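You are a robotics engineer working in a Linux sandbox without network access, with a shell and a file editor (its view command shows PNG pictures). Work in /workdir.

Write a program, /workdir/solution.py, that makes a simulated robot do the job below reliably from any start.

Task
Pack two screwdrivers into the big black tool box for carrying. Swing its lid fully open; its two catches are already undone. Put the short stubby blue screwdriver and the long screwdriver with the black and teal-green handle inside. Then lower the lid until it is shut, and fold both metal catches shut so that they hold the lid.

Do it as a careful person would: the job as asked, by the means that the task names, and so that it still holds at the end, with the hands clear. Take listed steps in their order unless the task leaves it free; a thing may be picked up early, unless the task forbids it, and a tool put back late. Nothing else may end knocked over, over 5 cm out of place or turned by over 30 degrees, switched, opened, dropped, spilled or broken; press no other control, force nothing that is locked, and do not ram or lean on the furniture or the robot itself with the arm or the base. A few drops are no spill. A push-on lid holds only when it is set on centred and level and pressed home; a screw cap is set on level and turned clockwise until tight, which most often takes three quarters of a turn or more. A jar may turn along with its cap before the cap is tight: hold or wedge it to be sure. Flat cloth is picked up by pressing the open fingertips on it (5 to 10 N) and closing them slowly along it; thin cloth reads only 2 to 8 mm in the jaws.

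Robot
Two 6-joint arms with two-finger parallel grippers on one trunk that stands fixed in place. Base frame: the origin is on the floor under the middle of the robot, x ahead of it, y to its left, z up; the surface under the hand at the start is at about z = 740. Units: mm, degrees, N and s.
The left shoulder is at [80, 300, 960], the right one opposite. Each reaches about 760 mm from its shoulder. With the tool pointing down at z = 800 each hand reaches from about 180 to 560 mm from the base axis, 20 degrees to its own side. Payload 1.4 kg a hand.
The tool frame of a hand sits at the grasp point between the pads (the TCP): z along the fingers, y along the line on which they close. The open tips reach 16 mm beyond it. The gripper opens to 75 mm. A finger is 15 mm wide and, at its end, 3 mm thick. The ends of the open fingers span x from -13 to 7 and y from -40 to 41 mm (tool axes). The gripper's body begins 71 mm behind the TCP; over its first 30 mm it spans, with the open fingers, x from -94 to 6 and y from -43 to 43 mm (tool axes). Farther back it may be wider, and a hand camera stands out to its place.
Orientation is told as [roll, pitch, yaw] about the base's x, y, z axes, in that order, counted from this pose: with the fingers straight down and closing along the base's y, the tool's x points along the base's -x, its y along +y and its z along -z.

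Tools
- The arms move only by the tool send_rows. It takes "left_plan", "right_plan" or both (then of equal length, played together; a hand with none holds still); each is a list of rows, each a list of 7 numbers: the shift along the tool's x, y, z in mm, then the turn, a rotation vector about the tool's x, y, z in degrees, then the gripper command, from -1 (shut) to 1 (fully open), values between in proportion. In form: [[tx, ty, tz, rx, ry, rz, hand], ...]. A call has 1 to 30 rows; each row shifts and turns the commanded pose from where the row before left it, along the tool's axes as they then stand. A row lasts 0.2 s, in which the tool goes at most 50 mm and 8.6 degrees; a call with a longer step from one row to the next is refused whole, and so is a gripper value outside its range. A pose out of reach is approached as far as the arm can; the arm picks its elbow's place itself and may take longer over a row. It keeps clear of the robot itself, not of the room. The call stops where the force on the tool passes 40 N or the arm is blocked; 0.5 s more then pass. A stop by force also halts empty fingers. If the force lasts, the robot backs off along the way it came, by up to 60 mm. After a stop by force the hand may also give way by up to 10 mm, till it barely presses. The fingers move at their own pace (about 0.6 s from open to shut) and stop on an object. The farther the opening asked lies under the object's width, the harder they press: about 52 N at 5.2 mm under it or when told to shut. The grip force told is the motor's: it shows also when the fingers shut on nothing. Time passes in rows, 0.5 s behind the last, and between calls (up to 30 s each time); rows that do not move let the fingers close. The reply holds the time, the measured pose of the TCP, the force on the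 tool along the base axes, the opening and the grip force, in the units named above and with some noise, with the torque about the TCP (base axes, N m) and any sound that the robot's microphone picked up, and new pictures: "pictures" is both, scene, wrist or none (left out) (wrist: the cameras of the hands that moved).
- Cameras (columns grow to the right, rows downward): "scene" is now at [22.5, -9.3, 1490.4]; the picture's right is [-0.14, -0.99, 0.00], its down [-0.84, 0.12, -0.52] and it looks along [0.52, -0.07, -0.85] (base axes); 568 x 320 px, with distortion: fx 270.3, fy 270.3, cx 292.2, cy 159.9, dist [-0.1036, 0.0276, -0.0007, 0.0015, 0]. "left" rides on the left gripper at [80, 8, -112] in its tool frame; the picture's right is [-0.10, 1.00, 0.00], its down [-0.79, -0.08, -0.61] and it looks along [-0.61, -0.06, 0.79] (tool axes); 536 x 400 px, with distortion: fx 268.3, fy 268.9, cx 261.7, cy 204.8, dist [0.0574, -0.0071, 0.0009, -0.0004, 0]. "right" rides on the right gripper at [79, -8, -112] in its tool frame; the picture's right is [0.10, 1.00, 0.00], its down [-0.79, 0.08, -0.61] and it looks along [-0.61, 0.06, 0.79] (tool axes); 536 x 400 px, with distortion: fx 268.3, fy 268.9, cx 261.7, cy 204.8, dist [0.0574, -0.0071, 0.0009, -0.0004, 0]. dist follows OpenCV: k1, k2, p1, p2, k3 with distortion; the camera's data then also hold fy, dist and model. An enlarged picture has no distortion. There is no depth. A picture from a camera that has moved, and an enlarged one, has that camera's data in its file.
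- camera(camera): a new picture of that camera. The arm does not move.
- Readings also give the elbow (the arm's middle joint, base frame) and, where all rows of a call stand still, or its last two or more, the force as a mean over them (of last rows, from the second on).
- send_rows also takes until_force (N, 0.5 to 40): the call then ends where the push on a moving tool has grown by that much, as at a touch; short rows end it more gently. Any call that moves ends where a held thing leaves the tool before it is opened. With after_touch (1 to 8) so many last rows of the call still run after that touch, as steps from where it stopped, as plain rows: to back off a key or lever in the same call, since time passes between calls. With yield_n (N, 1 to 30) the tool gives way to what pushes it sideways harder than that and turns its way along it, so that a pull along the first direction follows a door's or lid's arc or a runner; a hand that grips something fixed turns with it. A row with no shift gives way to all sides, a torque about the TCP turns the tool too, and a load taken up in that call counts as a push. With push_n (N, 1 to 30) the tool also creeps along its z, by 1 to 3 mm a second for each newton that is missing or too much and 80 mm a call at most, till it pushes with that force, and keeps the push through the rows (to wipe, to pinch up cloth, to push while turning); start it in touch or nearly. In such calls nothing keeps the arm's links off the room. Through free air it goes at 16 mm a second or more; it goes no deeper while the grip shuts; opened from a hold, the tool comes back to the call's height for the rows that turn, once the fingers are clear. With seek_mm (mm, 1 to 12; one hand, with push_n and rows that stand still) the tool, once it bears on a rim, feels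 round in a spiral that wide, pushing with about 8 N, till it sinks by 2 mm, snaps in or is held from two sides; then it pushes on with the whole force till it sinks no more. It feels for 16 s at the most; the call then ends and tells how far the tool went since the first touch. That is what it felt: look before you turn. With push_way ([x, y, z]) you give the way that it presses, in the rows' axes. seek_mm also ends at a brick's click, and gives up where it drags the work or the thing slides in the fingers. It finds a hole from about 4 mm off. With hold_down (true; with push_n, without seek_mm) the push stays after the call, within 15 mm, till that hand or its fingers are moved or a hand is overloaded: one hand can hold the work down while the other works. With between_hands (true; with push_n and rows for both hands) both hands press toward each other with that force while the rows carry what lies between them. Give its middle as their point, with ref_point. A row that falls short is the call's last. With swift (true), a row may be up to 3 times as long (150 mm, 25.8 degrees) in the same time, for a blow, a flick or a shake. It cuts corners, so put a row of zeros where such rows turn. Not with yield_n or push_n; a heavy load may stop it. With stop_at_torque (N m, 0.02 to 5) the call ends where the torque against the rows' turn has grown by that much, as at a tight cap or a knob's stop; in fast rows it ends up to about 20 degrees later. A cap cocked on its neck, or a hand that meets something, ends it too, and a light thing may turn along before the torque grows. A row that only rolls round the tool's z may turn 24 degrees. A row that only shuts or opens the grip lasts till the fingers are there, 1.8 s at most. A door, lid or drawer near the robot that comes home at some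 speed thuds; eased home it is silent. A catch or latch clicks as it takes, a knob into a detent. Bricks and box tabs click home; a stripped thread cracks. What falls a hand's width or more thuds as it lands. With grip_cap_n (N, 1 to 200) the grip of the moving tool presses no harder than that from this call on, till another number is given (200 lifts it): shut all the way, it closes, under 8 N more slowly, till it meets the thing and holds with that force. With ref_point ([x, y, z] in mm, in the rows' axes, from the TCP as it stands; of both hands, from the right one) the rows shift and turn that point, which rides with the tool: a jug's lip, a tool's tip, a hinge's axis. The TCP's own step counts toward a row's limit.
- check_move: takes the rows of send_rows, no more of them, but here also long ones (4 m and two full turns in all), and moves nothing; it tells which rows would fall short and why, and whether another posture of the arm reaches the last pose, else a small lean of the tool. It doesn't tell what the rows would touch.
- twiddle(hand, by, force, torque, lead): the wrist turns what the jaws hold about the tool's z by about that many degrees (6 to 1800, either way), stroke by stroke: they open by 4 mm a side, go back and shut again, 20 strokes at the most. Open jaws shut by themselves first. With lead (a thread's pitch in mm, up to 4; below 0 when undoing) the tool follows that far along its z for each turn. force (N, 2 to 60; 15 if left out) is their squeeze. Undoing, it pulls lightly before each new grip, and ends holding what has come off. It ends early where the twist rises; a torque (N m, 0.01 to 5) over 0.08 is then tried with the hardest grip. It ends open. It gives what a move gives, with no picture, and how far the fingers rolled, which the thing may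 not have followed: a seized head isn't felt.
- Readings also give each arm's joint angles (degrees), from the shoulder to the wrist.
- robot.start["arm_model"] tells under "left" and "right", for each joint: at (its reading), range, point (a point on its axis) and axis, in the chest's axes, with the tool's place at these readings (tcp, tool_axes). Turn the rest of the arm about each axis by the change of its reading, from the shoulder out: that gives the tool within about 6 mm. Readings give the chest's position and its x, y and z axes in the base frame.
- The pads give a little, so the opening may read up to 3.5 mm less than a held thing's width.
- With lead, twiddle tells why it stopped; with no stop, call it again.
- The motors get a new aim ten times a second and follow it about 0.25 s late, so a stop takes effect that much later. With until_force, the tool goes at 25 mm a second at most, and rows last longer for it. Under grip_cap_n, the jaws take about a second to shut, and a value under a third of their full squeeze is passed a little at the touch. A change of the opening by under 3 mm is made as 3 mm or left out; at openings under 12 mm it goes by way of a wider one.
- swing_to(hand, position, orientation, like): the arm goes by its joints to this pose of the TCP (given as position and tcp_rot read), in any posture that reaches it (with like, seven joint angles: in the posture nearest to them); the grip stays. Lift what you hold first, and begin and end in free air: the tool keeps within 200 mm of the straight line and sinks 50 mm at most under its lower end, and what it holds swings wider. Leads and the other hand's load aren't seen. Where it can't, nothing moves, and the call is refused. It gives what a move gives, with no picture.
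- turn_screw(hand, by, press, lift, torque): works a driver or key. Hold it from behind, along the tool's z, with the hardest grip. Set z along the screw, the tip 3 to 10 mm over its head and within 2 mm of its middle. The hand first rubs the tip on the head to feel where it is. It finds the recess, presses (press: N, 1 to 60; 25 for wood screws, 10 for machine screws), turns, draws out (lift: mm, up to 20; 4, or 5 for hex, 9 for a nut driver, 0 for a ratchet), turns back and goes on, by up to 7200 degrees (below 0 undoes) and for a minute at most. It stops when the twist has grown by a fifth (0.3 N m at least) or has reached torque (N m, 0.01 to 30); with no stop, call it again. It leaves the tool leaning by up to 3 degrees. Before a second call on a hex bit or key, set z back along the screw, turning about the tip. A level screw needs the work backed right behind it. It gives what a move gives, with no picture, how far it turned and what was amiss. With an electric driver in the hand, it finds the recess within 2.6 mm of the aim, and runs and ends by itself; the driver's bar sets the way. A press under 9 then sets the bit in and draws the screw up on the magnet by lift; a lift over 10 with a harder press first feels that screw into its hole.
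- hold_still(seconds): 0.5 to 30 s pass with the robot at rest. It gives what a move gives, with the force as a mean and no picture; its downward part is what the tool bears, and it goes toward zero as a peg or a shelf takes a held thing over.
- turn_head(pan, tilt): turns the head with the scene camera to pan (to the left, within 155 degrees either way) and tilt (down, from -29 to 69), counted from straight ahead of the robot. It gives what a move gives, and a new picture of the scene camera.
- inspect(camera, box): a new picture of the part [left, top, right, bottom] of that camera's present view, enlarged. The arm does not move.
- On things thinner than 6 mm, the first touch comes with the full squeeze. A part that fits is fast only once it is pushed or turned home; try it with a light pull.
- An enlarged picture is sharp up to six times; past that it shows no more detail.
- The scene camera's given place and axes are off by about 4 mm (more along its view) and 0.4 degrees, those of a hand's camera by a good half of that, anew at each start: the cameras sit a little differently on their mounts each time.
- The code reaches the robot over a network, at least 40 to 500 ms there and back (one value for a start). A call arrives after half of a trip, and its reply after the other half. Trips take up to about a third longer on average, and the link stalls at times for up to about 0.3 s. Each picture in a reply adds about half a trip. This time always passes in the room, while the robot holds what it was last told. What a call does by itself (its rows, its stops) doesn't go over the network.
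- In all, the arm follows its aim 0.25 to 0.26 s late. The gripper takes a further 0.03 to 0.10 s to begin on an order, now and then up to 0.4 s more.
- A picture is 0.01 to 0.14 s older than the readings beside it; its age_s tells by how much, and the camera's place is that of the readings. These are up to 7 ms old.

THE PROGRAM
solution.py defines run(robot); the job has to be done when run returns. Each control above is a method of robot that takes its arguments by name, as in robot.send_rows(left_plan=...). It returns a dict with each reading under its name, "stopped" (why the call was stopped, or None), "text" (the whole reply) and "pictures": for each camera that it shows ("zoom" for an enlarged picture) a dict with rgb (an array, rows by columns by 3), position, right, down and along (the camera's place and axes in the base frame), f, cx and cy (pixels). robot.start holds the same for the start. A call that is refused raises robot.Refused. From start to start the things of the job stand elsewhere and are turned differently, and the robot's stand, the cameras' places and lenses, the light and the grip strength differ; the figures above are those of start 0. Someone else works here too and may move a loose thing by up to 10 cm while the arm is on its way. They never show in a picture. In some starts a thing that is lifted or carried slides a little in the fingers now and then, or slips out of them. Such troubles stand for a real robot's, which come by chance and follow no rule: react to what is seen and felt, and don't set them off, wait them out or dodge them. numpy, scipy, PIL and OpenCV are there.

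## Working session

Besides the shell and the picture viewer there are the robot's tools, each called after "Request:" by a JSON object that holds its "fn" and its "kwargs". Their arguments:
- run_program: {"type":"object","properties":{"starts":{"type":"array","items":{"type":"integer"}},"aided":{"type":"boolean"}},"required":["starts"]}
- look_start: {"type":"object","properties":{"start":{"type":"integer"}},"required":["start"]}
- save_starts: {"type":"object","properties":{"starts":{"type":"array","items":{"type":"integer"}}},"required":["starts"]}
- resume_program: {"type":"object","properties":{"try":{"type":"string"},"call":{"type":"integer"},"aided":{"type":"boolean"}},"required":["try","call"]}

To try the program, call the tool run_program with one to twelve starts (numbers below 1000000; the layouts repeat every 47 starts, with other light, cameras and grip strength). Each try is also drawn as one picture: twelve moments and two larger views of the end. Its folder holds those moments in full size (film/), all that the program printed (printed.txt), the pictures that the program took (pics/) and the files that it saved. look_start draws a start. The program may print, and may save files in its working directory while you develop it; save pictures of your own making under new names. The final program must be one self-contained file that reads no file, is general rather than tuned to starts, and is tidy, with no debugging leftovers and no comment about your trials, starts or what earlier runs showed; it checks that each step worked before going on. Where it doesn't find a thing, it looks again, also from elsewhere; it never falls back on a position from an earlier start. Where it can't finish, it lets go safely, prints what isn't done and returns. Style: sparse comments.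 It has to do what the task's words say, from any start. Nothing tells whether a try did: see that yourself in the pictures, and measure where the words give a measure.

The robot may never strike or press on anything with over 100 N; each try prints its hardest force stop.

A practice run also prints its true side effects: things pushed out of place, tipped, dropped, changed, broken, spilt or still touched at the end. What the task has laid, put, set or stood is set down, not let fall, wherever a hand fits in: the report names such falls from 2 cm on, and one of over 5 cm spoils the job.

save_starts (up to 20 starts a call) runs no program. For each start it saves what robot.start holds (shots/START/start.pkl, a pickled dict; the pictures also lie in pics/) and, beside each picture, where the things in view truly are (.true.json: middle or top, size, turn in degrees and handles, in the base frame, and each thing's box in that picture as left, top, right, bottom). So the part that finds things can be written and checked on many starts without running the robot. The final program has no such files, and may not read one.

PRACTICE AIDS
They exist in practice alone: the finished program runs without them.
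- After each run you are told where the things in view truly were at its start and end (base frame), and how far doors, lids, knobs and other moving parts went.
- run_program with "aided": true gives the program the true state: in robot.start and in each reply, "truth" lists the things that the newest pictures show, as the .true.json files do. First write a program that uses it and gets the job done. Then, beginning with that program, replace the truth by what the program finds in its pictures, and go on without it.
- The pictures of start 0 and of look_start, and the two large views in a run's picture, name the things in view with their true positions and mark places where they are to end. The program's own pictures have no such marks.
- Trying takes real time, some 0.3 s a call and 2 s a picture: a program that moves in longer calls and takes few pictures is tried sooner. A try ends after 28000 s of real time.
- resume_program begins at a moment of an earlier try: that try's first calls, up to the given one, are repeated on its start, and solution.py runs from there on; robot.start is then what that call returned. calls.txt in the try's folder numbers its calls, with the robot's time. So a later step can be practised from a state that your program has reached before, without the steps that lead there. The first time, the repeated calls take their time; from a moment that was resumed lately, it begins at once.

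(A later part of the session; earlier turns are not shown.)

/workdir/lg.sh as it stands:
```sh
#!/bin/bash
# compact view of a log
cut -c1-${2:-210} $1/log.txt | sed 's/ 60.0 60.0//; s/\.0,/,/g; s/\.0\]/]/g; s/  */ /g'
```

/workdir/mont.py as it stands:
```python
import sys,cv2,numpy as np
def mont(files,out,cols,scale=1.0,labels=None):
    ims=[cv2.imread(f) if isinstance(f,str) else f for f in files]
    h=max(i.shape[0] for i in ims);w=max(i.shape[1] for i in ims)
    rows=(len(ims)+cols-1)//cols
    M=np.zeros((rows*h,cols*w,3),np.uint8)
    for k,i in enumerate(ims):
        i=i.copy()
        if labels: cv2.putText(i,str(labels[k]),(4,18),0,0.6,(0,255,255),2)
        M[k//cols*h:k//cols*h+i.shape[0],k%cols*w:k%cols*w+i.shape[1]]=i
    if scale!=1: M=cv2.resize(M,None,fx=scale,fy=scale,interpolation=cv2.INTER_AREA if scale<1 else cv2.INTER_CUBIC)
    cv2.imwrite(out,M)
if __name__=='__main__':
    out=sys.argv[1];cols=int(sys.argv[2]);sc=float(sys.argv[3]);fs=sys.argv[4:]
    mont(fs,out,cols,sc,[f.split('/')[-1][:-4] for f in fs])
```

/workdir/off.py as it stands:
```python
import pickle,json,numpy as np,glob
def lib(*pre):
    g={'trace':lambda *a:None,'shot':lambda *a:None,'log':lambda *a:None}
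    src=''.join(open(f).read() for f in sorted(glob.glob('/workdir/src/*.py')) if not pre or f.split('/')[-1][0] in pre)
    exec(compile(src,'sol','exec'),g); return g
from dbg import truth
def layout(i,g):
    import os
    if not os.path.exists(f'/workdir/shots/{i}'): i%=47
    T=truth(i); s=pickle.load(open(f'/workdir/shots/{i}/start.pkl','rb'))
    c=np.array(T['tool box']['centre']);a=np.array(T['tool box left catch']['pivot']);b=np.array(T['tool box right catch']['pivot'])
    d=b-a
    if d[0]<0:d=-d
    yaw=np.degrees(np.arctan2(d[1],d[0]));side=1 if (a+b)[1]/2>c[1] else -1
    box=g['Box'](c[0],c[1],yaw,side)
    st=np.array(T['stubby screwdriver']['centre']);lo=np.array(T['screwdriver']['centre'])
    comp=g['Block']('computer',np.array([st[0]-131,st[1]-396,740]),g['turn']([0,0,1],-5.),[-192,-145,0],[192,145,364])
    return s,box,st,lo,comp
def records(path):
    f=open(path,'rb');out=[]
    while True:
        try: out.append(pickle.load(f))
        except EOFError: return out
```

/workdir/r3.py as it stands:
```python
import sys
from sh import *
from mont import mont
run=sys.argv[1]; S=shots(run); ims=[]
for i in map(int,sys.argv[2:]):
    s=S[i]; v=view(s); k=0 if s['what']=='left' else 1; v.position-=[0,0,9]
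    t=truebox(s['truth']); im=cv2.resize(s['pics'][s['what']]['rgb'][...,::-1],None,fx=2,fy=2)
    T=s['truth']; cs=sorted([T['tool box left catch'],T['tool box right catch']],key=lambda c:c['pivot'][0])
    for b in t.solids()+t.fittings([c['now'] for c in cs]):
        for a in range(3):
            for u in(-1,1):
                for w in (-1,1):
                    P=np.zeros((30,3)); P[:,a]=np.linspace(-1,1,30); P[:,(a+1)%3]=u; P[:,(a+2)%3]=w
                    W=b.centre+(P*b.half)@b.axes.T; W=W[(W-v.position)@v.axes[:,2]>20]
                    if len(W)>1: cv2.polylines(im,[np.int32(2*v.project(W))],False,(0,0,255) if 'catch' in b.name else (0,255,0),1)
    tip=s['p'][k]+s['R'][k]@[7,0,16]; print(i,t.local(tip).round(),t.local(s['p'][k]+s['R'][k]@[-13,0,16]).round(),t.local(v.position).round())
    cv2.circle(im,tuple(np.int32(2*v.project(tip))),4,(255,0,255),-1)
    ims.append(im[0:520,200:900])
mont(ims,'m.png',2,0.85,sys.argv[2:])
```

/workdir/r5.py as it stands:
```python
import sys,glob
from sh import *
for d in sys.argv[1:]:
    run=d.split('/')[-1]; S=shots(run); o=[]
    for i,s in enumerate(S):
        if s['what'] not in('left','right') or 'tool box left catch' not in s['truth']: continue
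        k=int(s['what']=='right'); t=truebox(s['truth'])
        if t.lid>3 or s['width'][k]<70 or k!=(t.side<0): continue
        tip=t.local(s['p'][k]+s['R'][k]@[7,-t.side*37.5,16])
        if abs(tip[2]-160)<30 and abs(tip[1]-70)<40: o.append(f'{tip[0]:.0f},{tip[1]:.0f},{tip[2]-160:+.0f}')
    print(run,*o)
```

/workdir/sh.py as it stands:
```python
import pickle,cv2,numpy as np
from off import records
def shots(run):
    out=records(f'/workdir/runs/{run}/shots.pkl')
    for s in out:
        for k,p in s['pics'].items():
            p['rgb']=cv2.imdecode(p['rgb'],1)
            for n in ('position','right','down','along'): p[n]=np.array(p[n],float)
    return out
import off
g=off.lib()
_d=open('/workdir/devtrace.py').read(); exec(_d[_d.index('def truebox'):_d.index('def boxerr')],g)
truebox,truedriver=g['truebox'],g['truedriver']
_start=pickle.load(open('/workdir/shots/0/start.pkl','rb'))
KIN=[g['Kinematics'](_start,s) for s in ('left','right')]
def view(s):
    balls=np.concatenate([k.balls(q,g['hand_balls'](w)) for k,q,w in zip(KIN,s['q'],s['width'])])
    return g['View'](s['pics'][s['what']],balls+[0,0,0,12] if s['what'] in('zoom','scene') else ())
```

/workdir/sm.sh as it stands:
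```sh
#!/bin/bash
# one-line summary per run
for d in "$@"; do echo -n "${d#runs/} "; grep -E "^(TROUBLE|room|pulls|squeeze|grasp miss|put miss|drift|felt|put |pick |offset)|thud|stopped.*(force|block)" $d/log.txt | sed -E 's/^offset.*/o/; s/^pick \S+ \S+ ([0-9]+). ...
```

Request:
{"fn": "run_program", "kwargs": {"starts": [129,131,132,133,134,135,137,138,139,140], "aided": true}}

```text
start 129: the program ran to its end; ended at 439 s after 154 calls; force stops 0; side effects: none; picture: runs/052_start129/film.png
truly, at the start (base frame, mm): tool box lid middle [586.0, 71.0, 896.0], turned to -0.0 degrees (shut 0.0, open 105.0); stubby screwdriver middle [610.0, -90.0, 755.0], turned 90.0 degrees; tool box middle [586.0, 66.0, 801.0], turned -179.0 degrees; screwdriver middle [476.0, -177.0, 756.0], turned 94.0 degrees; tool box left catch middle [695.0, 194.0, 835.0], turned to 60.0 degrees (shut 0.0, open 60.0); tool box right catch middle [475.0, 192.0, 835.0], turned to 60.0 degrees (shut 0.0, open 60.0); fan connector middle [502.0, -285.0, 743.0], turned 173.0 degrees; washer bag middle [448.0, -260.0, 748.0]; washer middle [451.0, -237.0, 741.0], turned 90.0 degrees; dusting brush middle [405.0, 370.0, 748.0], turned -178.0 degrees; fan lead middle [533.0, -222.0, 742.0]; case fan rotor middle [592.0, -257.0, 753.0], turned to -0.0 degrees (shut 0.0, open 360.0); case fan middle [592.0, -257.0, 752.0], turned 118.0 degrees; washer middle [440.0, -225.0, 741.0], turned 90.0 degrees; computer middle [479.0, -486.0, 922.0], turned 85.0 degrees; sponge middle [370.0, 470.0, 756.0]
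truly, at the end (base frame, mm): tool box lid middle [588.0, 72.0, 896.0], turned to -0.0 degrees (shut 0.0, open 105.0); tool box middle [588.0, 67.0, 801.0], turned -179.0 degrees; tool box left catch middle [697.0, 177.0, 854.0], turned to 0.0 degrees (shut 0.0, open 60.0); tool box right catch middle [477.0, 175.0, 854.0], turned to 0.0 degrees (shut 0.0, open 60.0); central radiator screw middle [460.0, -358.0, 989.0], turned to 720.0 degrees (shut 720.0, open 0.0); dusting brush middle [405.0, 370.0, 748.0], turned -178.0 degrees; sponge middle [370.0, 470.0, 756.0]; washer bag middle [448.0, -260.0, 748.0]; warranty leaflet middle [398.0, -109.0, 740.0], its own corners [[441.0, -173.0, 740.0], [445.0, -48.0, 741.0], [356.0, -45.0, 740.0], [351.0, -170.0, 740.0]], 100% lying open; supply switch middle [321.0, -474.0, 800.0], turned to -10.0 degrees (shut -10.0, open 10.0); computer middle [479.0, -486.0, 922.0], turned 85.0 degrees; fan connector middle [502.0, -285.0, 743.0], turned 173.0 degrees; spray bottle middle [375.0, 625.0, 875.0], turned 110.0 degrees; fan lead middle [533.0, -222.0, 742.0]; memory module middle [471.0, -503.0, 869.0], turned 85.0 degrees; drive dock middle [606.0, 400.0, 773.0], turned 90.0 degrees
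truly, parts that move: tool box lid turns from 0 (shut) to 105 (open) degrees: -0 at the start, -0 to 105 on the way, -0 at the end; tool box left catch turns from 0 (shut) to 60 (open) degrees: 60 at the start, 0 to 60 on the way, 0 at the end; tool box right catch turns from 0 (shut) to 60 (open) degrees: 60 at the start, 0 to 60 on the way, 0 at the end; case fan rotor turns from 0 (shut) to 360 (open) degrees: -0 at the start, -0 to -0 on the way, -0 at the end; central radiator screw turns from 720 (shut) to 0 (open) degrees: 720 at the start, 720 to 720 on the way, 720 at the end; speed dial turns from 0 (shut) to 270 (open) degrees: 0 at the start, 0 to 0 on the way, 0 at the end; tester switch turns from -10 (shut) to 10 (open) degrees: -10 at the start, -10 to -10 on the way, -10 at the end; supply switch turns from -10 (shut) to 10 (open) degrees: -10 at the start, -10 to -10 on the way, -10 at the end
Both screwdrivers are in the box, its lid is shut and both catches have clicked.

start 131: the program ran to its end; ended at 397 s after 137 calls; force stops 0; side effects: none; picture: runs/052_start131/film.png
truly, at the start (base frame, mm): tool box lid middle [570.0, 121.0, 896.0], turned to -0.0 degrees (shut 0.0, open 105.0); stubby screwdriver middle [560.0, -90.0, 755.0], turned 90.0 degrees; tool box middle [570.0, 126.0, 801.0], turned -6.0 degrees; screwdriver middle [426.0, -177.0, 756.0], turned 94.0 degrees; tool box left catch middle [448.0, 11.0, 835.0], turned to 60.0 degrees (shut 0.0, open 60.0); tool box right catch middle [667.0, -11.0, 835.0], turned to 60.0 degrees (shut 0.0, open 60.0); washer bag middle [398.0, -260.0, 748.0]; washer middle [390.0, -225.0, 741.0], turned 90.0 degrees; washer middle [401.0, -237.0, 741.0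], turned 90.0 degrees; fan connector middle [452.0, -285.0, 743.0], turned 173.0 degrees; fan lead middle [483.0, -222.0, 742.0]; dusting brush middle [355.0, 370.0, 748.0], turned -178.0 degrees; warranty leaflet middle [335.0, -101.0, 740.0], its own corners [[381.0, -163.0, 740.0], [378.0, -38.0, 740.0], [288.0, -40.0, 740.0], [291.0, -165.0, 741.0]], 100% lying open; case fan rotor middle [542.0, -257.0, 753.0], turned to -0.0 degrees (shut 0.0, open 360.0); case fan middle [542.0, -257.0, 752.0], turned 118.0 degrees; drive dock middle [556.0, 400.0, 773.0], turned 90.0 degrees
truly, at the end (base frame, mm): tool box lid middle [570.0, 121.0, 896.0], turned to -0.0 degrees (shut 0.0, open 105.0); tool box middle [571.0, 126.0, 801.0], turned -5.0 degrees; tool box left catch middle [452.0, 27.0, 854.0], turned to 0.0 degrees (shut 0.0, open 60.0); tool box right catch middle [671.0, 8.0, 854.0], turned to 0.0 degrees (shut 0.0, open 60.0); central radiator screw middle [410.0, -358.0, 989.0], turned to 720.0 degrees (shut 720.0, open 0.0); washer bag middle [398.0, -260.0, 748.0]; washer middle [390.0, -225.0, 741.0], turned 90.0 degrees; dusting brush middle [355.0, 370.0, 748.0], turned -178.0 degrees; warranty leaflet middle [334.0, -113.0, 740.0], its own corners [[382.0, -173.0, 740.0], [376.0, -48.0, 741.0], [286.0, -53.0, 740.0], [292.0, -178.0, 740.0]], 100% lying open; sponge middle [320.0, 470.0, 756.0]; front radiator screw middle [522.0, -368.0, 989.0], turned to 720.0 degrees (shut 720.0, open 0.0); computer middle [429.0, -486.0, 922.0], turned 85.0 degrees; fan connector middle [452.0, -285.0, 743.0], turned 173.0 degrees; supply switch middle [271.0, -474.0, 800.0], turned to -10.0 degrees (shut -10.0, open 10.0); fan lead middle [483.0, -222.0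, 742.0]; memory module middle [421.0, -503.0, 869.0], turned 85.0 degrees
truly, parts that move: tool box lid turns from 0 (shut) to 105 (open) degrees: -0 at the start, -0 to 105 on the way, -0 at the end; tool box left catch turns from 0 (shut) to 60 (open) degrees: 60 at the start, 0 to 60 on the way, 0 at the end; tool box right catch turns from 0 (shut) to 60 (open) degrees: 60 at the start, 0 to 60 on the way, 0 at the end; case fan rotor turns from 0 (shut) to 360 (open) degrees: -0 at the start, -0 to -0 on the way, -0 at the end; central radiator screw turns from 720 (shut) to 0 (open) degrees: 720 at the start, 720 to 720 on the way, 720 at the end; dock switch turns from -10 (shut) to 10 (open) degrees: -10 at the start, -10 to -10 on the way, -10 at the end; speed dial turns from 0 (shut) to 270 (open) degrees: 0 at the start, 0 to 0 on the way, 0 at the end; tester switch turns from -10 (shut) to 10 (open) degrees: -10 at the start, -10 to -10 on the way, -10 at the end
Both screwdrivers are in the box, its lid is shut and both catches have clicked.

start 132: the program ran to its end; ended at 627 s after 230 calls; force stops 0; side effects: none; picture: runs/052_start132/film.png
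truly, at the start (base frame, mm): tool box lid middle [639.0, 31.0, 896.0], turned to -0.0 degrees (shut 0.0, open 105.0); stubby screwdriver middle [660.0, -140.0, 755.0], turned 90.0 degrees; tool box middle [640.0, 36.0, 801.0], turned -7.0 degrees; screwdriver middle [526.0, -227.0, 756.0], turned 94.0 degrees; tool box left catch middle [515.0, -76.0, 835.0], turned to 60.0 degrees (shut 0.0, open 60.0); tool box right catch middle [733.0, -104.0, 835.0], turned to 60.0 degrees (shut 0.0, open 60.0); dusting brush middle [455.0, 320.0, 748.0], turned -178.0 degrees; washer bag middle [498.0, -310.0, 748.0]; washer middle [490.0, -275.0, 741.0], turned 90.0 degrees; sponge middle [420.0, 420.0, 756.0]; washer middle [501.0, -287.0, 741.0], turned 90.0 degrees; warranty leaflet middle [435.0, -151.0, 740.0], its own corners [[481.0, -213.0, 740.0], [478.0, -88.0, 740.0], [388.0, -90.0, 740.0], [391.0, -215.0, 741.0]], 100% lying open; fan connector middle [552.0, -335.0, 743.0], turned 173.0 degrees; fan lead middle [583.0, -272.0, 742.0]; supply switch middle [371.0, -524.0, 800.0], turned to -10.0 degrees (shut -10.0, open 10.0); computer middle [529.0, -536.0, 922.0], turned 85.0 degrees
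truly, at the end (base frame, mm): tool box lid middle [627.0, 31.0, 896.0], turned to -0.0 degrees (shut 0.0, open 105.0); tool box middle [628.0, 36.0, 801.0], turned -11.0 degrees; tool box left catch middle [499.0, -50.0, 854.0], turned to 0.0 degrees (shut 0.0, open 60.0); tool box right catch middle [715.0, -92.0, 854.0], turned to 0.0 degrees (shut 0.0, open 60.0); sponge middle [420.0, 420.0, 756.0]; dusting brush middle [455.0, 320.0, 748.0], turned -178.0 degrees; warranty leaflet middle [435.0, -163.0, 740.0], its own corners [[481.0, -225.0, 740.0], [479.0, -100.0, 741.0], [389.0, -101.0, 740.0], [391.0, -226.0, 740.0]], 100% lying open; washer bag middle [498.0, -310.0, 748.0]; spray bottle middle [425.0, 575.0, 875.0], turned 110.0 degrees; supply switch middle [371.0, -524.0, 800.0], turned to -10.0 degrees (shut -10.0, open 10.0); computer middle [529.0, -536.0, 922.0], turned 85.0 degrees; fan connector middle [552.0, -335.0, 743.0], turned 173.0 degrees; fan lead middle [583.0, -272.0, 742.0]; memory module middle [521.0, -553.0, 869.0], turned 85.0 degrees; dock cord middle [574.0, 487.0, 746.0]; drive dock middle [656.0, 350.0, 773.0], turned 90.0 degrees
truly, parts that move: tool box lid turns from 0 (shut) to 105 (open) degrees: -0 at the start, -0 to 105 on the way, -0 at the end; tool box left catch turns from 0 (shut) to 60 (open) degrees: 60 at the start, 0 to 60 on the way, 0 at the end; tool box right catch turns from 0 (shut) to 60 (open) degrees: 60 at the start, 0 to 60 on the way, 0 at the end; supply switch turns from -10 (shut) to 10 (open) degrees: -10 at the start, -10 to -10 on the way, -10 at the end; speed dial turns from 0 (shut) to 270 (open) degrees: 0 at the start, 0 to 0 on the way, 0 at the end; case fan rotor turns from 0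 (shut) to 360 (open) degrees: -0 at the start, -0 to -0 on the way, -0 at the end; tester switch turns from -10 (shut) to 10 (open) degrees: -10 at the start, -10 to -10 on the way, -10 at the end
Hitch: the catch does not click.
Hitch: the catch does not click.
Both screwdrivers are in the box, its lid is shut and both catches have clicked.

start 133: the program ran to its end; ended at 408 s after 138 calls; force stops 0; side effects: none; picture: runs/052_start133/film.png
truly, at the start (base frame, mm): tool box lid middle [545.0, 144.0, 896.0], turned to -0.0 degrees (shut 0.0, open 105.0); stubby screwdriver middle [560.0, -90.0, 755.0], turned 90.0 degrees; tool box middle [545.0, 149.0, 801.0], turned -1.0 degrees; screwdriver middle [426.0, -177.0, 756.0], turned 94.0 degrees; tool box left catch middle [433.0, 23.0, 835.0], turned to 60.0 degrees (shut 0.0, open 60.0); tool box right catch middle [653.0, 21.0, 835.0], turned to 60.0 degrees (shut 0.0, open 60.0); washer bag middle [398.0, -260.0, 748.0]; washer middle [390.0, -225.0, 741.0], turned 90.0 degrees; washer middle [401.0, -237.0, 741.0], turned 90.0 degrees; dusting brush middle [355.0, 370.0, 748.0], turned -178.0 degrees; fan connector middle [452.0, -285.0, 743.0], turned 173.0 degrees; fan lead middle [483.0, -222.0, 742.0]; warranty leaflet middle [335.0, -101.0, 740.0], its own corners [[381.0, -163.0, 740.0], [378.0, -38.0, 740.0], [288.0, -40.0, 740.0], [291.0, -165.0, 741.0]], 100% lying open; case fan rotor middle [542.0, -257.0, 753.0], turned to -0.0 degrees (shut 0.0, open 360.0); case fan middle [542.0, -257.0, 752.0], turned 118.0 degrees; drive dock middle [556.0, 400.0, 773.0], turned 90.0 degrees
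truly, at the end (base frame, mm): tool box lid middle [547.0, 141.0, 896.0], turned to -0.0 degrees (shut 0.0, open 105.0); tool box middle [547.0, 146.0, 801.0], turned 0.0 degrees; tool box left catch middle [437.0, 37.0, 854.0], turned to 0.0 degrees (shut 0.0, open 60.0); tool box right catch middle [657.0, 36.0, 854.0], turned to 0.0 degrees (shut 0.0, open 60.0); central radiator screw middle [410.0, -358.0, 989.0], turned to 720.0 degrees (shut 720.0, open 0.0); washer bag middle [398.0, -260.0, 748.0]; washer middle [390.0, -225.0, 741.0], turned 90.0 degrees; computer middle [429.0, -486.0, 922.0], turned 85.0 degrees; dusting brush middle [355.0, 370.0, 748.0], turned -178.0 degrees; warranty leaflet middle [335.0, -112.0, 740.0], its own corners [[381.0, -174.0, 740.0], [379.0, -49.0, 741.0], [289.0, -51.0, 740.0], [291.0, -176.0, 740.0]], 100% lying open; fan connector middle [452.0, -285.0, 743.0], turned 173.0 degrees; sponge middle [320.0, 470.0, 756.0]; supply switch middle [271.0, -474.0, 800.0], turned to -10.0 degrees (shut -10.0, open 10.0); fan lead middle [483.0, -222.0, 742.0]; memory module middle [421.0, -503.0, 869.0], turned 85.0 degrees; memory module middle [435.0, -504.0, 869.0], turned 85.0 degrees
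truly, parts that move: tool box lid turns from 0 (shut) to 105 (open) degrees: -0 at the start, -0 to 105 on the way, -0 at the end; tool box left catch turns from 0 (shut) to 60 (open) degrees: 60 at the start, 0 to 60 on the way, 0 at the end; tool box right catch turns from 0 (shut) to 60 (open) degrees: 60 at the start, 0 to 60 on the way, 0 at the end; case fan rotor turns from 0 (shut) to 360 (open) degrees: -0 at the start, -0 to -0 on the way, -0 at the end; central radiator screw turns from 720 (shut) to 0 (open) degrees: 720 at the start, 720 to 720 on the way, 720 at the end; dock switch turns from -10 (shut) to 10 (open) degrees: -10 at the start, -10 to -10 on the way, -10 at the end; speed dial turns from 0 (shut) to 270 (open) degrees: 0 at the start, 0 to 0 on the way, 0 at the end; tester switch turns from -10 (shut) to 10 (open) degrees: -10 at the start, -10 to -10 on the way, -10 at the end
Both screwdrivers are in the box, its lid is shut and both catches have clicked.

start 134: the program ran to its end; ended at 406 s after 139 calls; force stops 0; side effects: none; picture: runs/052_start134/film.png
truly, at the start (base frame, mm): tool box lid middle [590.0, 22.0, 896.0], turned to -0.0 degrees (shut 0.0, open 105.0); stubby screwdriver middle [560.0, -190.0, 755.0], turned 90.0 degrees; tool box middle [589.0, 27.0, 801.0], turned 6.0 degrees; screwdriver middle [426.0, -277.0, 756.0], turned 94.0 degrees; tool box left catch middle [493.0, -111.0, 835.0], turned to 60.0 degrees (shut 0.0, open 60.0); tool box right catch middle [711.0, -88.0, 835.0], turned to 60.0 degrees (shut 0.0, open 60.0); washer middle [390.0, -325.0, 741.0], turned 90.0 degrees; washer middle [401.0, -337.0, 741.0], turned 90.0 degrees; dusting brush middle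 [355.0, 270.0, 748.0], turned -178.0 degrees; washer bag middle [398.0, -360.0, 748.0]; sponge middle [320.0, 370.0, 756.0]; fan lead middle [483.0, -322.0, 742.0]; fan connector middle [452.0, -385.0, 743.0], turned 173.0 degrees; warranty leaflet middle [335.0, -201.0, 740.0], its own corners [[381.0, -263.0, 740.0], [378.0, -138.0, 740.0], [288.0, -140.0, 740.0], [291.0, -265.0, 741.0]], 100% lying open; drive dock middle [556.0, 300.0, 773.0], turned 90.0 degrees; case fan rotor middle [542.0, -357.0, 753.0], turned to -0.0 degrees (shut 0.0, open 360.0)
truly, at the end (base frame, mm): tool box lid middle [590.0, 17.0, 896.0], turned to -0.0 degrees (shut 0.0, open 105.0); tool box middle [590.0, 22.0, 801.0], turned 6.0 degrees; tool box left catch middle [492.0, -98.0, 854.0], turned to 0.0 degrees (shut 0.0, open 60.0); tool box right catch middle [710.0, -75.0, 854.0], turned to 0.0 degrees (shut 0.0, open 60.0); spray bottle trigger middle [338.0, 491.0, 965.0], turned to -0.0 degrees (shut 0.0, open 20.0); central radiator screw middle [410.0, -458.0, 989.0], turned to 720.0 degrees (shut 720.0, open 0.0); sponge middle [320.0, 370.0, 756.0]; dusting brush middle [355.0, 270.0, 748.0], turned -178.0 degrees; washer middle [390.0, -325.0, 741.0], turned 90.0 degrees; spray bottle middle [325.0, 525.0, 875.0], turned 110.0 degrees; washer bag middle [398.0, -360.0, 748.0]; warranty leaflet middle [334.0, -201.0, 740.0], its own corners [[381.0, -263.0, 740.0], [378.0, -138.0, 741.0], [288.0, -140.0, 740.0], [291.0, -265.0, 740.0]], 100% lying open; front radiator screw middle [522.0, -468.0, 989.0], turned to 720.0 degrees (shut 720.0, open 0.0); fan connector middle [452.0, -385.0, 743.0], turned 173.0 degrees; computer middle [429.0, -586.0, 922.0], turned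 85.0 degrees; fan lead middle [483.0, -322.0, 742.0]
truly, parts that move: tool box lid turns from 0 (shut) to 105 (open) degrees: -0 at the start, -0 to 105 on the way, -0 at the end; tool box left catch turns from 0 (shut) to 60 (open) degrees: 60 at the start, 0 to 60 on the way, 0 at the end; tool box right catch turns from 0 (shut) to 60 (open) degrees: 60 at the start, 0 to 60 on the way, 0 at the end; case fan rotor turns from 0 (shut) to 360 (open) degrees: -0 at the start, -0 to -0 on the way, -0 at the end; speed dial turns from 0 (shut) to 270 (open) degrees: 0 at the start, 0 to 0 on the way, 0 at the end; tester switch turns from -10 (shut) to 10 (open) degrees: -10 at the start, -10 to -10 on the way, -10 at the end; dock switch turns from -10 (shut) to 10 (open) degrees: -10 at the start, -10 to -10 on the way, -10 at the end; spray bottle trigger turns from 0 (shut) to 20 (open) degrees: -0 at the start, -0 to -0 on the way, -0 at the end
Both screwdrivers are in the box, its lid is shut and both catches have clicked.

start 135: the program ran to its end; ended at 376 s after 133 calls; force stops 0; side effects: none; picture: runs/052_start135/film.png
truly, at the start (base frame, mm): tool box lid middle [575.0, 46.0, 896.0], turned to -0.0 degrees (shut 0.0, open 105.0); stubby screwdriver middle [610.0, -140.0, 755.0], turned 90.0 degrees; tool box middle [575.0, 51.0, 801.0], turned 1.0 degrees; screwdriver middle [476.0, -227.0, 756.0], turned 94.0 degrees; tool box left catch middle [468.0, -78.0, 835.0], turned to 60.0 degrees (shut 0.0, open 60.0); tool box right catch middle [688.0, -74.0, 835.0], turned to 60.0 degrees (shut 0.0, open 60.0); dusting brush middle [405.0, 320.0, 748.0], turned -178.0 degrees; washer bag middle [448.0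, -310.0, 748.0]; washer middle [440.0, -275.0, 741.0], turned 90.0 degrees; washer middle [451.0, -287.0, 741.0], turned 90.0 degrees; sponge middle [370.0, 420.0, 756.0]; fan connector middle [502.0, -335.0, 743.0], turned 173.0 degrees; fan lead middle [533.0, -272.0, 742.0]; warranty leaflet middle [385.0, -151.0, 740.0], its own corners [[431.0, -213.0, 740.0], [428.0, -88.0, 740.0], [338.0, -90.0, 740.0], [341.0, -215.0, 741.0]], 100% lying open; computer middle [479.0, -536.0, 922.0], turned 85.0 degrees; case fan rotor middle [592.0, -307.0, 753.0], turned to -0.0 degrees (shut 0.0, open 360.0)
truly, at the end (base frame, mm): tool box lid middle [581.0, 48.0, 896.0], turned to -0.0 degrees (shut 0.0, open 105.0); tool box middle [581.0, 53.0, 801.0], turned 1.0 degrees; tool box left catch middle [473.0, -58.0, 854.0], turned to 0.0 degrees (shut 0.0, open 60.0); tool box right catch middle [693.0, -54.0, 854.0], turned to 0.0 degrees (shut 0.0, open 60.0); central radiator screw middle [460.0, -408.0, 989.0], turned to 720.0 degrees (shut 720.0, open 0.0); sponge middle [370.0, 420.0, 756.0]; dusting brush middle [405.0, 320.0, 748.0], turned -178.0 degrees; washer bag middle [448.0, -310.0, 748.0]; warranty leaflet middle [383.0, -161.0, 740.0], its own corners [[432.0, -221.0, 740.0], [425.0, -96.0, 741.0], [335.0, -101.0, 740.0], [342.0, -226.0, 740.0]], 100% lying open; supply switch middle [321.0, -524.0, 800.0], turned to -10.0 degrees (shut -10.0, open 10.0); computer middle [479.0, -536.0, 922.0], turned 85.0 degrees; fan connector middle [502.0, -335.0, 743.0], turned 173.0 degrees; spray bottle middle [375.0, 575.0, 875.0], turned 110.0 degrees; fan lead middle [533.0, -272.0, 742.0]; case fan rotor middle [592.0, -307.0, 753.0], turned to -0.0 degrees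 (shut 0.0, open 360.0); case fan middle [592.0, -307.0, 752.0], turned 118.0 degrees
truly, parts that move: tool box lid turns from 0 (shut) to 105 (open) degrees: -0 at the start, -0 to 105 on the way, -0 at the end; tool box left catch turns from 0 (shut) to 60 (open) degrees: 60 at the start, 0 to 60 on the way, 0 at the end; tool box right catch turns from 0 (shut) to 60 (open) degrees: 60 at the start, 0 to 60 on the way, 0 at the end; case fan rotor turns from 0 (shut) to 360 (open) degrees: -0 at the start, -0 to -0 on the way, -0 at the end; central radiator screw turns from 720 (shut) to 0 (open) degrees: 720 at the start, 720 to 720 on the way, 720 at the end; dock switch turns from -10 (shut) to 10 (open) degrees: -10 at the start, -10 to -10 on the way, -10 at the end; speed dial turns from 0 (shut) to 270 (open) degrees: 0 at the start, 0 to 0 on the way, 0 at the end; tester switch turns from -10 (shut) to 10 (open) degrees: -10 at the start, -10 to -10 on the way, -10 at the end
Both screwdrivers are in the box, its lid is shut and both catches have clicked.

start 137: the program ran to its end; ended at 356 s after 136 calls; force stops 0; side effects: none; picture: runs/052_start137/film.png
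truly, at the start (base frame, mm): tool box lid middle [520.0, 55.0, 896.0], turned to -0.0 degrees (shut 0.0, open 105.0); stubby screwdriver middle [560.0, -140.0, 755.0], turned 90.0 degrees; tool box middle [521.0, 50.0, 801.0], turned -169.0 degrees; screwdriver middle [426.0, -227.0, 756.0], turned 94.0 degrees; tool box left catch middle [604.0, 196.0, 835.0], turned to 60.0 degrees (shut 0.0, open 60.0); tool box right catch middle [388.0, 153.0, 835.0], turned to 60.0 degrees (shut 0.0, open 60.0); washer bag middle [398.0, -310.0, 748.0]; washer middle [401.0, -287.0, 741.0], turned 90.0 degrees; washer middle [390.0, -275.0, 741.0], turned 90.0 degrees; dusting brush middle [355.0, 320.0, 748.0], turned -178.0 degrees; fan connector middle [452.0, -335.0, 743.0], turned 173.0 degrees; fan lead middle [483.0, -272.0, 742.0]; sponge middle [320.0, 420.0, 756.0]; case fan rotor middle [542.0, -307.0, 753.0], turned to -0.0 degrees (shut 0.0, open 360.0); case fan middle [542.0, -307.0, 752.0], turned 118.0 degrees; drive dock middle [556.0, 350.0, 773.0], turned 90.0 degrees
truly, at the end (base frame, mm): tool box lid middle [525.0, 59.0, 896.0], turned to -0.0 degrees (shut 0.0, open 105.0); tool box middle [527.0, 54.0, 801.0], turned -167.0 degrees; tool box left catch middle [609.0, 186.0, 854.0], turned to 0.0 degrees (shut 0.0, open 60.0); tool box right catch middle [394.0, 135.0, 854.0], turned to 0.0 degrees (shut 0.0, open 60.0); central radiator screw middle [410.0, -408.0, 989.0], turned to 720.0 degrees (shut 720.0, open 0.0); dusting brush middle [355.0, 320.0, 748.0], turned -178.0 degrees; spray bottle trigger middle [338.0, 541.0, 965.0], turned to -0.0 degrees (shut 0.0, open 20.0); sponge middle [320.0, 420.0, 756.0]; washer bag middle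 [398.0, -310.0, 748.0]; washer middle [390.0, -275.0, 741.0], turned 90.0 degrees; computer middle [429.0, -536.0, 922.0], turned 85.0 degrees; warranty leaflet middle [337.0, -160.0, 740.0], its own corners [[379.0, -225.0, 740.0], [384.0, -100.0, 741.0], [295.0, -96.0, 740.0], [289.0, -220.0, 740.0]], 100% lying open; fan connector middle [452.0, -335.0, 743.0], turned 173.0 degrees; spray bottle middle [325.0, 575.0, 875.0], turned 110.0 degrees; fan lead middle [483.0, -272.0, 742.0]; drive dock middle [556.0, 350.0, 773.0], turned 90.0 degrees
truly, parts that move: tool box lid turns from 0 (shut) to 105 (open) degrees: -0 at the start, -0 to 105 on the way, -0 at the end; tool box left catch turns from 0 (shut) to 60 (open) degrees: 60 at the start, 0 to 60 on the way, 0 at the end; tool box right catch turns from 0 (shut) to 60 (open) degrees: 60 at the start, 0 to 60 on the way, 0 at the end; case fan rotor turns from 0 (shut) to 360 (open) degrees: -0 at the start, -0 to -0 on the way, -0 at the end; central radiator screw turns from 720 (shut) to 0 (open) degrees: 720 at the start, 720 to 720 on the way, 720 at the end; speed dial turns from 0 (shut) to 270 (open) degrees: 0 at the start, 0 to 0 on the way, 0 at the end; dock switch turns from -10 (shut) to 10 (open) degrees: -10 at the start, -10 to -10 on the way, -10 at the end; supply switch turns from -10 (shut) to 10 (open) degrees: -10 at the start, -10 to -10 on the way, -10 at the end
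Both screwdrivers are in the box, its lid is shut and both catches have clicked.

start 138: the program ran to its end; ended at 413 s after 137 calls; force stops 0; side effects: none; picture: runs/052_start138/film.png
truly, at the start (base frame, mm): tool box lid middle [586.0, 53.0, 896.0], turned to -0.0 degrees (shut 0.0, open 105.0); stubby screwdriver middle [610.0, -140.0, 755.0], turned 90.0 degrees; tool box middle [587.0, 58.0, 801.0], turned -9.0 degrees; screwdriver middle [476.0, -227.0, 756.0], turned 94.0 degrees; tool box left catch middle [458.0, -50.0, 835.0], turned to 60.0 degrees (shut 0.0, open 60.0); tool box right catch middle [676.0, -85.0, 835.0], turned to 60.0 degrees (shut 0.0, open 60.0); dusting brush middle [405.0, 320.0, 748.0], turned -178.0 degrees; washer bag middle [448.0, -310.0, 748.0]; washer middle [440.0, -275.0, 741.0], turned 90.0 degrees; washer middle [451.0, -287.0, 741.0], turned 90.0 degrees; sponge middle [370.0, 420.0, 756.0]; fan connector middle [502.0, -335.0, 743.0], turned 173.0 degrees; fan lead middle [533.0, -272.0, 742.0]; warranty leaflet middle [385.0, -151.0, 740.0], its own corners [[431.0, -213.0, 740.0], [428.0, -88.0, 740.0], [338.0, -90.0, 740.0], [341.0, -215.0, 741.0]], 100% lying open; computer middle [479.0, -536.0, 922.0], turned 85.0 degrees; case fan rotor middle [592.0, -307.0, 753.0], turned to -0.0 degrees (shut 0.0, open 360.0)
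truly, at the end (base frame, mm): tool box lid middle [589.0, 59.0, 896.0], turned to -0.0 degrees (shut 0.0, open 105.0); tool box middle [590.0, 64.0, 801.0], turned -8.0 degrees; tool box left catch middle [466.0, -29.0, 854.0], turned to 0.0 degrees (shut 0.0, open 60.0); tool box right catch middle [684.0, -59.0, 854.0], turned to 0.0 degrees (shut 0.0, open 60.0); sponge middle [370.0, 420.0, 756.0]; dusting brush middle [405.0, 320.0, 748.0], turned -178.0 degrees; washer bag middle [448.0, -310.0, 748.0]; warranty leaflet middle [385.0, -163.0, 740.0], its own corners [[431.0, -225.0, 740.0], [429.0, -100.0, 741.0], [339.0, -101.0, 740.0], [341.0, -226.0, 740.0]], 100% lying open; supply switch middle [321.0, -524.0, 800.0], turned to -10.0 degrees (shut -10.0, open 10.0); computer middle [479.0, -536.0, 922.0], turned 85.0 degrees; spray bottle middle [375.0, 575.0, 875.0], turned 110.0 degrees; fan connector middle [502.0, -335.0, 743.0], turned 173.0 degrees; fan lead middle [533.0, -272.0, 742.0]; case fan rotor middle [592.0, -307.0, 753.0], turned to -0.0 degrees (shut 0.0, open 360.0); case fan middle [592.0, -307.0, 752.0], turned 118.0 degrees; dock cord middle [524.0, 487.0, 746.0]
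truly, parts that move: tool box lid turns from 0 (shut) to 105 (open) degrees: -0 at the start, -0 to 105 on the way, -0 at the end; tool box left catch turns from 0 (shut) to 60 (open) degrees: 60 at the start, 0 to 60 on the way, 0 at the end; tool box right catch turns from 0 (shut) to 60 (open) degrees: 60 at the start, 0 to 60 on the way, 0 at the end; case fan rotor turns from 0 (shut) to 360 (open) degrees: -0 at the start, -0 to -0 on the way, -0 at the end; central radiator screw turns from 720 (shut) to 0 (open) degrees: 720 at the start, 720 to 720 on the way, 720 at the end; speed dial turns from 0 (shut) to 270 (open) degrees: 0 at the start, 0 to 0 on the way, 0 at the end; tester switch turns from -10 (shut) to 10 (open) degrees: -10 at the start, -10 to -10 on the way, -10 at the end; dock switch turns from -10 (shut) to 10 (open) degrees: -10 at the start, -10 to -10 on the way, -10 at the end
Both screwdrivers are in the box, its lid is shut and both catches have clicked.

start 139: the program ran to its end; ended at 537 s after 179 calls; force stops 0; side effects: none; picture: runs/052_start139/film.png
truly, at the start (base frame, mm): tool box lid middle [600.0, 107.0, 896.0], turned to -0.0 degrees (shut 0.0, open 105.0); stubby screwdriver middle [610.0, -90.0, 755.0], turned 90.0 degrees; tool box middle [599.0, 112.0, 801.0], turned 11.0 degrees; screwdriver middle [476.0, -177.0, 756.0], turned 94.0 degrees; tool box left catch middle [515.0, -33.0, 835.0], turned to 60.0 degrees (shut 0.0, open 60.0); tool box right catch middle [731.0, 8.0, 835.0], turned to 60.0 degrees (shut 0.0, open 60.0); fan connector middle [502.0, -285.0, 743.0], turned 173.0 degrees; washer bag middle [448.0, -260.0, 748.0]; dusting brush middle [405.0, 370.0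, 748.0], turned -178.0 degrees; washer middle [451.0, -237.0, 741.0], turned 90.0 degrees; fan lead middle [533.0, -222.0, 742.0]; case fan rotor middle [592.0, -257.0, 753.0], turned to -0.0 degrees (shut 0.0, open 360.0); case fan middle [592.0, -257.0, 752.0], turned 118.0 degrees; washer middle [440.0, -225.0, 741.0], turned 90.0 degrees; computer middle [479.0, -486.0, 922.0], turned 85.0 degrees; sponge middle [370.0, 470.0, 756.0]
truly, at the end (base frame, mm): tool box lid middle [596.0, 105.0, 896.0], turned to -0.0 degrees (shut 0.0, open 105.0); tool box middle [595.0, 110.0, 801.0], turned 9.0 degrees; tool box left catch middle [503.0, -15.0, 854.0], turned to 0.0 degrees (shut 0.0, open 60.0); tool box right catch middle [721.0, 19.0, 854.0], turned to 0.0 degrees (shut 0.0, open 60.0); central radiator screw middle [460.0, -358.0, 989.0], turned to 720.0 degrees (shut 720.0, open 0.0); dusting brush middle [405.0, 370.0, 748.0], turned -178.0 degrees; washer bag middle [448.0, -260.0, 748.0]; washer middle [440.0, -225.0, 741.0], turned 90.0 degrees; warranty leaflet middle [385.0, -114.0, 740.0], its own corners [[431.0, -176.0, 740.0], [429.0, -51.0, 741.0], [339.0, -52.0, 740.0], [341.0, -177.0, 740.0]], 100% lying open; sponge middle [370.0, 470.0, 756.0]; supply switch middle [321.0, -474.0, 800.0], turned to -10.0 degrees (shut -10.0, open 10.0); computer middle [479.0, -486.0, 922.0], turned 85.0 degrees; fan connector middle [502.0, -285.0, 743.0], turned 173.0 degrees; fan lead middle [533.0, -222.0, 742.0]; spray bottle middle [375.0, 625.0, 875.0], turned 110.0 degrees; case fan rotor middle [592.0, -257.0, 753.0], turned to -0.0 degrees (shut 0.0, open 360.0)
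truly, parts that move: tool box lid turns from 0 (shut) to 105 (open) degrees: -0 at the start, -0 to 105 on the way, -0 at the end; tool box left catch turns from 0 (shut) to 60 (open) degrees: 60 at the start, 0 to 60 on the way, 0 at the end; tool box right catch turns from 0 (shut) to 60 (open) degrees: 60 at the start, 0 to 60 on the way, 0 at the end; case fan rotor turns from 0 (shut) to 360 (open) degrees: -0 at the start, -0 to -0 on the way, -0 at the end; central radiator screw turns from 720 (shut) to 0 (open) degrees: 720 at the start, 720 to 720 on the way, 720 at the end; dock switch turns from -10 (shut) to 10 (open) degrees: -10 at the start, -10 to -10 on the way, -10 at the end; speed dial turns from 0 (shut) to 270 (open) degrees: 0 at the start, 0 to 0 on the way, 0 at the end; tester switch turns from -10 (shut) to 10 (open) degrees: -10 at the start, -10 to -10 on the way, -10 at the end
Both screwdrivers are in the box, its lid is shut and both catches have clicked.

start 140: the program ran to its end; ended at 352 s after 133 calls; force stops 1, the hardest at 40 N; side effects: none; picture: runs/052_start140/film.png
truly, at the start (base frame, mm): tool box lid middle [536.0, 40.0, 896.0], turned to -0.0 degrees (shut 0.0, open 105.0); stubby screwdriver middle [560.0, -140.0, 755.0], turned 90.0 degrees; tool box middle [537.0, 35.0, 801.0], turned -174.0 degrees; screwdriver middle [426.0, -227.0, 756.0], turned 94.0 degrees; tool box left catch middle [632.0, 173.0, 835.0], turned to 60.0 degrees (shut 0.0, open 60.0); tool box right catch middle [414.0, 149.0, 835.0], turned to 60.0 degrees (shut 0.0, open 60.0); washer bag middle [398.0, -310.0, 748.0]; washer middle [401.0, -287.0, 741.0], turned 90.0 degrees; washer middle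 [390.0, -275.0, 741.0], turned 90.0 degrees; dusting brush middle [355.0, 320.0, 748.0], turned -178.0 degrees; fan connector middle [452.0, -335.0, 743.0], turned 173.0 degrees; fan lead middle [483.0, -272.0, 742.0]; sponge middle [320.0, 420.0, 756.0]; case fan rotor middle [542.0, -307.0, 753.0], turned to -0.0 degrees (shut 0.0, open 360.0); case fan middle [542.0, -307.0, 752.0], turned 118.0 degrees; drive dock middle [556.0, 350.0, 773.0], turned 90.0 degrees
truly, at the end (base frame, mm): tool box lid middle [537.0, 39.0, 896.0], turned to -0.0 degrees (shut 0.0, open 105.0); tool box middle [537.0, 35.0, 801.0], turned -173.0 degrees; tool box left catch middle [633.0, 156.0, 854.0], turned to 0.0 degrees (shut 0.0, open 60.0); tool box right catch middle [415.0, 130.0, 854.0], turned to 0.0 degrees (shut 0.0, open 60.0); dusting brush middle [355.0, 320.0, 748.0], turned -178.0 degrees; spray bottle trigger middle [338.0, 541.0, 965.0], turned to -0.0 degrees (shut 0.0, open 20.0); sponge middle [320.0, 420.0, 756.0]; washer bag middle [398.0, -310.0, 748.0]; supply switch middle [271.0, -524.0, 800.0], turned to -10.0 degrees (shut -10.0, open 10.0); warranty leaflet middle [337.0, -162.0, 740.0], its own corners [[382.0, -224.0, 740.0], [383.0, -99.0, 741.0], [293.0, -99.0, 740.0], [292.0, -224.0, 740.0]], 100% lying open; computer middle [429.0, -536.0, 922.0], turned 85.0 degrees; spray bottle middle [325.0, 575.0, 875.0], turned 110.0 degrees; fan connector middle [452.0, -335.0, 743.0], turned 173.0 degrees; drive dock middle [556.0, 350.0, 773.0], turned 90.0 degrees; dock cord middle [474.0, 487.0, 746.0]; fan lead middle [483.0, -272.0, 742.0]
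truly, parts that move: tool box lid turns from 0 (shut) to 105 (open) degrees: -0 at the start, -0 to 105 on the way, -0 at the end; tool box left catch turns from 0 (shut) to 60 (open) degrees: 60 at the start, 0 to 60 on the way, 0 at the end; tool box right catch turns from 0 (shut) to 60 (open) degrees: 60 at the start, -0 to 60 on the way, 0 at the end; case fan rotor turns from 0 (shut) to 360 (open) degrees: -0 at the start, -0 to -0 on the way, -0 at the end; central radiator screw turns from 720 (shut) to 0 (open) degrees: 720 at the start, 720 to 720 on the way, 720 at the end; speed dial turns from 0 (shut) to 270 (open) degrees: 0 at the start, 0 to 0 on the way, 0 at the end; dock switch turns from -10 (shut) to 10 (open) degrees: -10 at the start, -10 to -10 on the way, -10 at the end; tester switch turns from -10 (shut) to 10 (open) degrees: -10 at the start, -10 to -10 on the way, -10 at the end
Both screwdrivers are in the box, its lid is shut and both catches have clicked.
```

```bash
cd /workdir && ./sm.sh runs/052*; n=$(grep -n "^pinch 1" runs/052_start132/log.txt | head -1 | cut -d: -f1); ./lg.sh runs/052_start132 120 | tail -n +$((n-3)) | sed 's/stub\[[^]]*\][^ ]*//; s/scre\[[^]]*\][^ ]*//' | grep -B1 -E "^(squeeze|pinch|pulls|TROUB)" | grep -v "^--" | cut -c1-130; grep -h -A2 "^squeeze" runs/052_start132/log.txt | head -0; grep -E -B2 "^squeeze" runs/052_start132/log.txt | grep -E "^  r" | cut -c1-110
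```

```text
052_start129 room 56 19 9 [-30 -45 0.] pick4 gz1 pz-1 o o pick7 gz7 put1 pz-7 pick0 gz2 put3 pz-5 o s95:1 s95:2 drift [1 1 0 ] 
052_start131 o o pick0 gz-1 put1 pz5 pick0 gz-2 put10 pz-2 o s95:1 s95:2 drift [-1 0 0 ] 
052_start132 o o pick0 gz4 put0 pz-11 pick1 gz11 put6 pz-14 o THUD288 s95:1 s95:1 <catch does not click> s95:1 <catch does not click> pull60 s95:2 drift [-66 9 0 ] 
052_start133 o o pick0 gz-0 put0 pz1 pick0 gz1 put6 pz-5 o s95:1 s95:2 drift [ 1 -4 0 ] 
052_start134 o pick1 gz-4 put0 pz13 pick0 gz-5 put6 pz0 o THUD285 s95:1 s95:2 drift [ 0 -5 0 ] 
052_start135 o pick0 gz2 put0 pz-3 pick0 gz7 put1 pz-10 o THUD266 s95:1 s95:2 drift [4 1 0 ] 
052_start137 o pick8 gz3 put0 pz3 pick0 gz0 put0 pz-1 o s95:1 s95:2 drift [ 6 -0 0 ] 
052_start138 o o pick0 gz-2 put0 pz-8 pick1 gz5 put5 pz-10 o s95:1 s95:2 drift [2 6 0 ] 
052_start139 o pick2 gz5 put0 pz-15 pick0 gz7 put4 pz-14 o s95:1 pull40 s95:2 drift [-42 -0 0 ] 
052_start140 o pick14 gz6 put0 pz-7 pick0 gz2 put0 pz-4 o STOP294 STOP294 s95:1 s95:2 drift [ 0 -0 0 ] 
 seen box [633.3 38.5] -7.0 0.0 47 [47, 45, 45] ERR [-4.7 0.5] 0.0 0.0
pinch 1 2.5 [ 44.8 40.8 3.9 -11.4] 2.5 [59. 41.3 -2.7 52. ]
 l t373.2 p[691 148 830] lag[-1 1 -3] F[0 0 0] w0.0 box [639, 38] -7.0 0.2 0.0 4.1 
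squeeze 95 14.0 11.1 1
 r t399.7 p[ 304 -270 948] lag[ 0 3 -6] F[-2 0 -1] w75.0 box [639, 38] -7.0 -0.0 0.0 4.1 
TROUBLE the catch does not click
 seen box [633.5 38.4] -6.9 0.0 43 [43, 41, 41] ERR [-5.5 0.4] 0.2 0.0
pinch 1 2.6 [ 44.4 40.8 4.4 -11.6] 2.6 [59.4 40.6 -1.5 49.1]
 l t440.2 p[694 146 835] lag[ 3 -1 0] F[2 2 0] w0.0 box [639, 37] -7.0 -0.0 0.0 4.1 stopped in row 6 (right hand):
squeeze 95 14.0 11.5 1
 r t463.9 p[ 300 -273 952] lag[ 3 -1 1] F[1 1 0] w75.0 box [639, 37] -7.0 -0.0 0.0 4.1 
TROUBLE the catch does not click
 seen box [633.8 37.7] -7.0 0.0 43 [43, 41, 41] ERR [-5.2 0.7] 0.3 0.0
pulls {0: np.float64(2.558896704390063), 20: np.float64(1.7022644034444183), 40: np.float64(1.306764441140959), 60: np.f
 seen box [567.7 48.6] -9.2 0.0 48 [20, 48, 48] ERR [-3.3 0.6] -0.3 0.0
pinch 1 0.8 [ 39.2 27.3 0.6 -10. ] 0.9 [ 60.5 42. -4. 110. ]
 l t556.4 p[687 144 831] lag[-1 -3 -6] F[-3 1 0] w0.0 box [572, 46] -9.0 -0.0 0.0 0.0 stopped in row 7 (right han
squeeze 95 14.0 13.6 2
  r t333.1 p[508 -51 894] lag[-1  5 16] F[4 0 1] w23.0 box [638.0, 38.0] -7.0 -0.0 0.0 60.0 stopped in row 7 (
  r t373.2 p[706 -70 867] lag[-5 13  4] F[ 5  2 -1] w55.2 box [639.0, 38.0] -7.0 0.2 0.0 4.1 
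  r t440.2 p[688 -62 866] lag[-8 22  2] F[ 2 -2  1] w61.6 box [639.0, 37.0] -7.0 -0.0 0.0 4.1 stopped in row 6
  r t556.4 p[662 -71 887] lag[ 5 10 16] F[ 2 -2  2] w24.1 box [572.0, 46.0] -9.0 -0.0 0.0 0.0 stopped in row 7
```

```bash
cd /workdir && n=$(grep -n "^pinch 1" runs/052_start132/log.txt | head -1 | cut -d: -f1); ./lg.sh runs/052_start132 110 | tail -n +$((n+7)) | head -14| sed 's/stub\[[^]]*\][^ ]*//; s/scre\[[^]]*\][^ ]*//'; OMP_NUM_THREADS=1 python r5.py runs/052*;  python - <<'E'
from sh import *
print([i for i,s in enumerate(shots('052_start132')) if s['what']=='right'])
E
```

```text
 seen box [633.5 38.5] -6.9 0.0 44 [44, 42, 42] ERR [-4.5 0.5] 0.1 0.0
 l t356.2 p[692 148 833] lag[0 7 0] F[ 1 2 -1] w0.0 box [638, 38] -7.0 -0.0 0.0 60.0 
 r t360.8 p[ 709 -120 890] lag[ 3 5 -7] F[7 2 0] w0.0 box [638, 38] -7.0 -0.0 0.0 4.1 
 r t362.4 p[708 -97 905] lag[ 0 2 -7] F[-2 -2 0] w0.0 box [638, 38] -7.0 -0.0 0.0 4.1 
 r t364.8 p[709 -97 907] lag[ 1 2 -5] F[-3 1 0] w75.0 box [638, 38] -7.0 -0.0 0.0 4.1 
 r t365.9 p[709 -99 916] lag[ 1 4 -13] F[ 5 0 -1] w75.0 box [638, 38] -7.0 -0.0 0.0 4.1 
 r t368.9 p[711 -82 863] lag[ 3 2 11] F[-1 -1 0] w75.0 box [638, 38] -7.0 -0.0 0.0 4.1 
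 r t373.2 p[706 -70 867] lag[-5 13 4] F[ 5 2 -1] w55.2 box [639, 38] -7.0 0.2 0.0 4.1 
 l t373.2 p[691 148 830] lag[-1 1 -3] F[0 0 0] w0.0 box [639, 38] -7.0 0.2 0.0 4.1 
squeeze 95 14.0 11.1 1
 r t375.2 p[711 -77 862] lag[-1 5 -1] F[4 1 0] w75.0 box [639, 38] -7.0 -0.0 0.0 4.1 
 r t377.4 p[709 -97 914] lag[ -1 6 -14] F[ 0 0 -2] w75.0 box [639, 38] -7.0 -0.0 0.0 4.1 
 l t379.2 p[695 178 854] lag[-2 -4 5] F[-5 0 0] w0.0 box [639, 38] -7.0 -0.0 0.0 4.1 
 l t386.2 p[349 307 952] lag[ 2 -1 2] F[ 5 -1 2] w0.0 box [639, 38] -7.0 -0.0 0.0 4.1 
052_start129 -124,71,-9 97,72,-17
052_start131 -110,69,-0 113,67,+5
052_start132 -124,69,-11 89,72,-22 74,76,-21 106,74,-19
052_start133 -118,72,-6 101,71,-1
052_start134 -114,75,-5 100,80,+11
052_start135 -111,70,+1 110,71,+6
052_start137 -117,70,-6 105,77,-5
052_start138 -114,65,-8 102,59,-12
052_start139 -106,74,-9 89,78,-15
052_start140 -123,72,-2 101,76,-1
[0, 13, 14, 17, 18, 21, 22, 25, 26, 33, 34, 37, 38, 41, 42, 49, 50]
```

```bash
cd /workdir && sed -i 's/ims.append(im\[0:520,200:900\])/ims.append(im[60:520,200:860])/; s/mont(ims,.m.png.,2,0.85/mont(ims,"m.png",2,0.8/' r3.py && OMP_NUM_THREADS=1 python r3.py 052_start132 34 38 42 50
```

```text
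34 [-124.   98.  126.] [-104.   98.  126.] [-198.  185.  218.]
38 [ 92.  98. 112.] [108. 106. 122.] [-45. 147. 133.]
42 [ 77. 102. 113.] [ 92. 110. 123.] [-60. 152. 133.]
50 [107. 103. 117.] [125. 109. 124.] [-15. 163. 174.]
```

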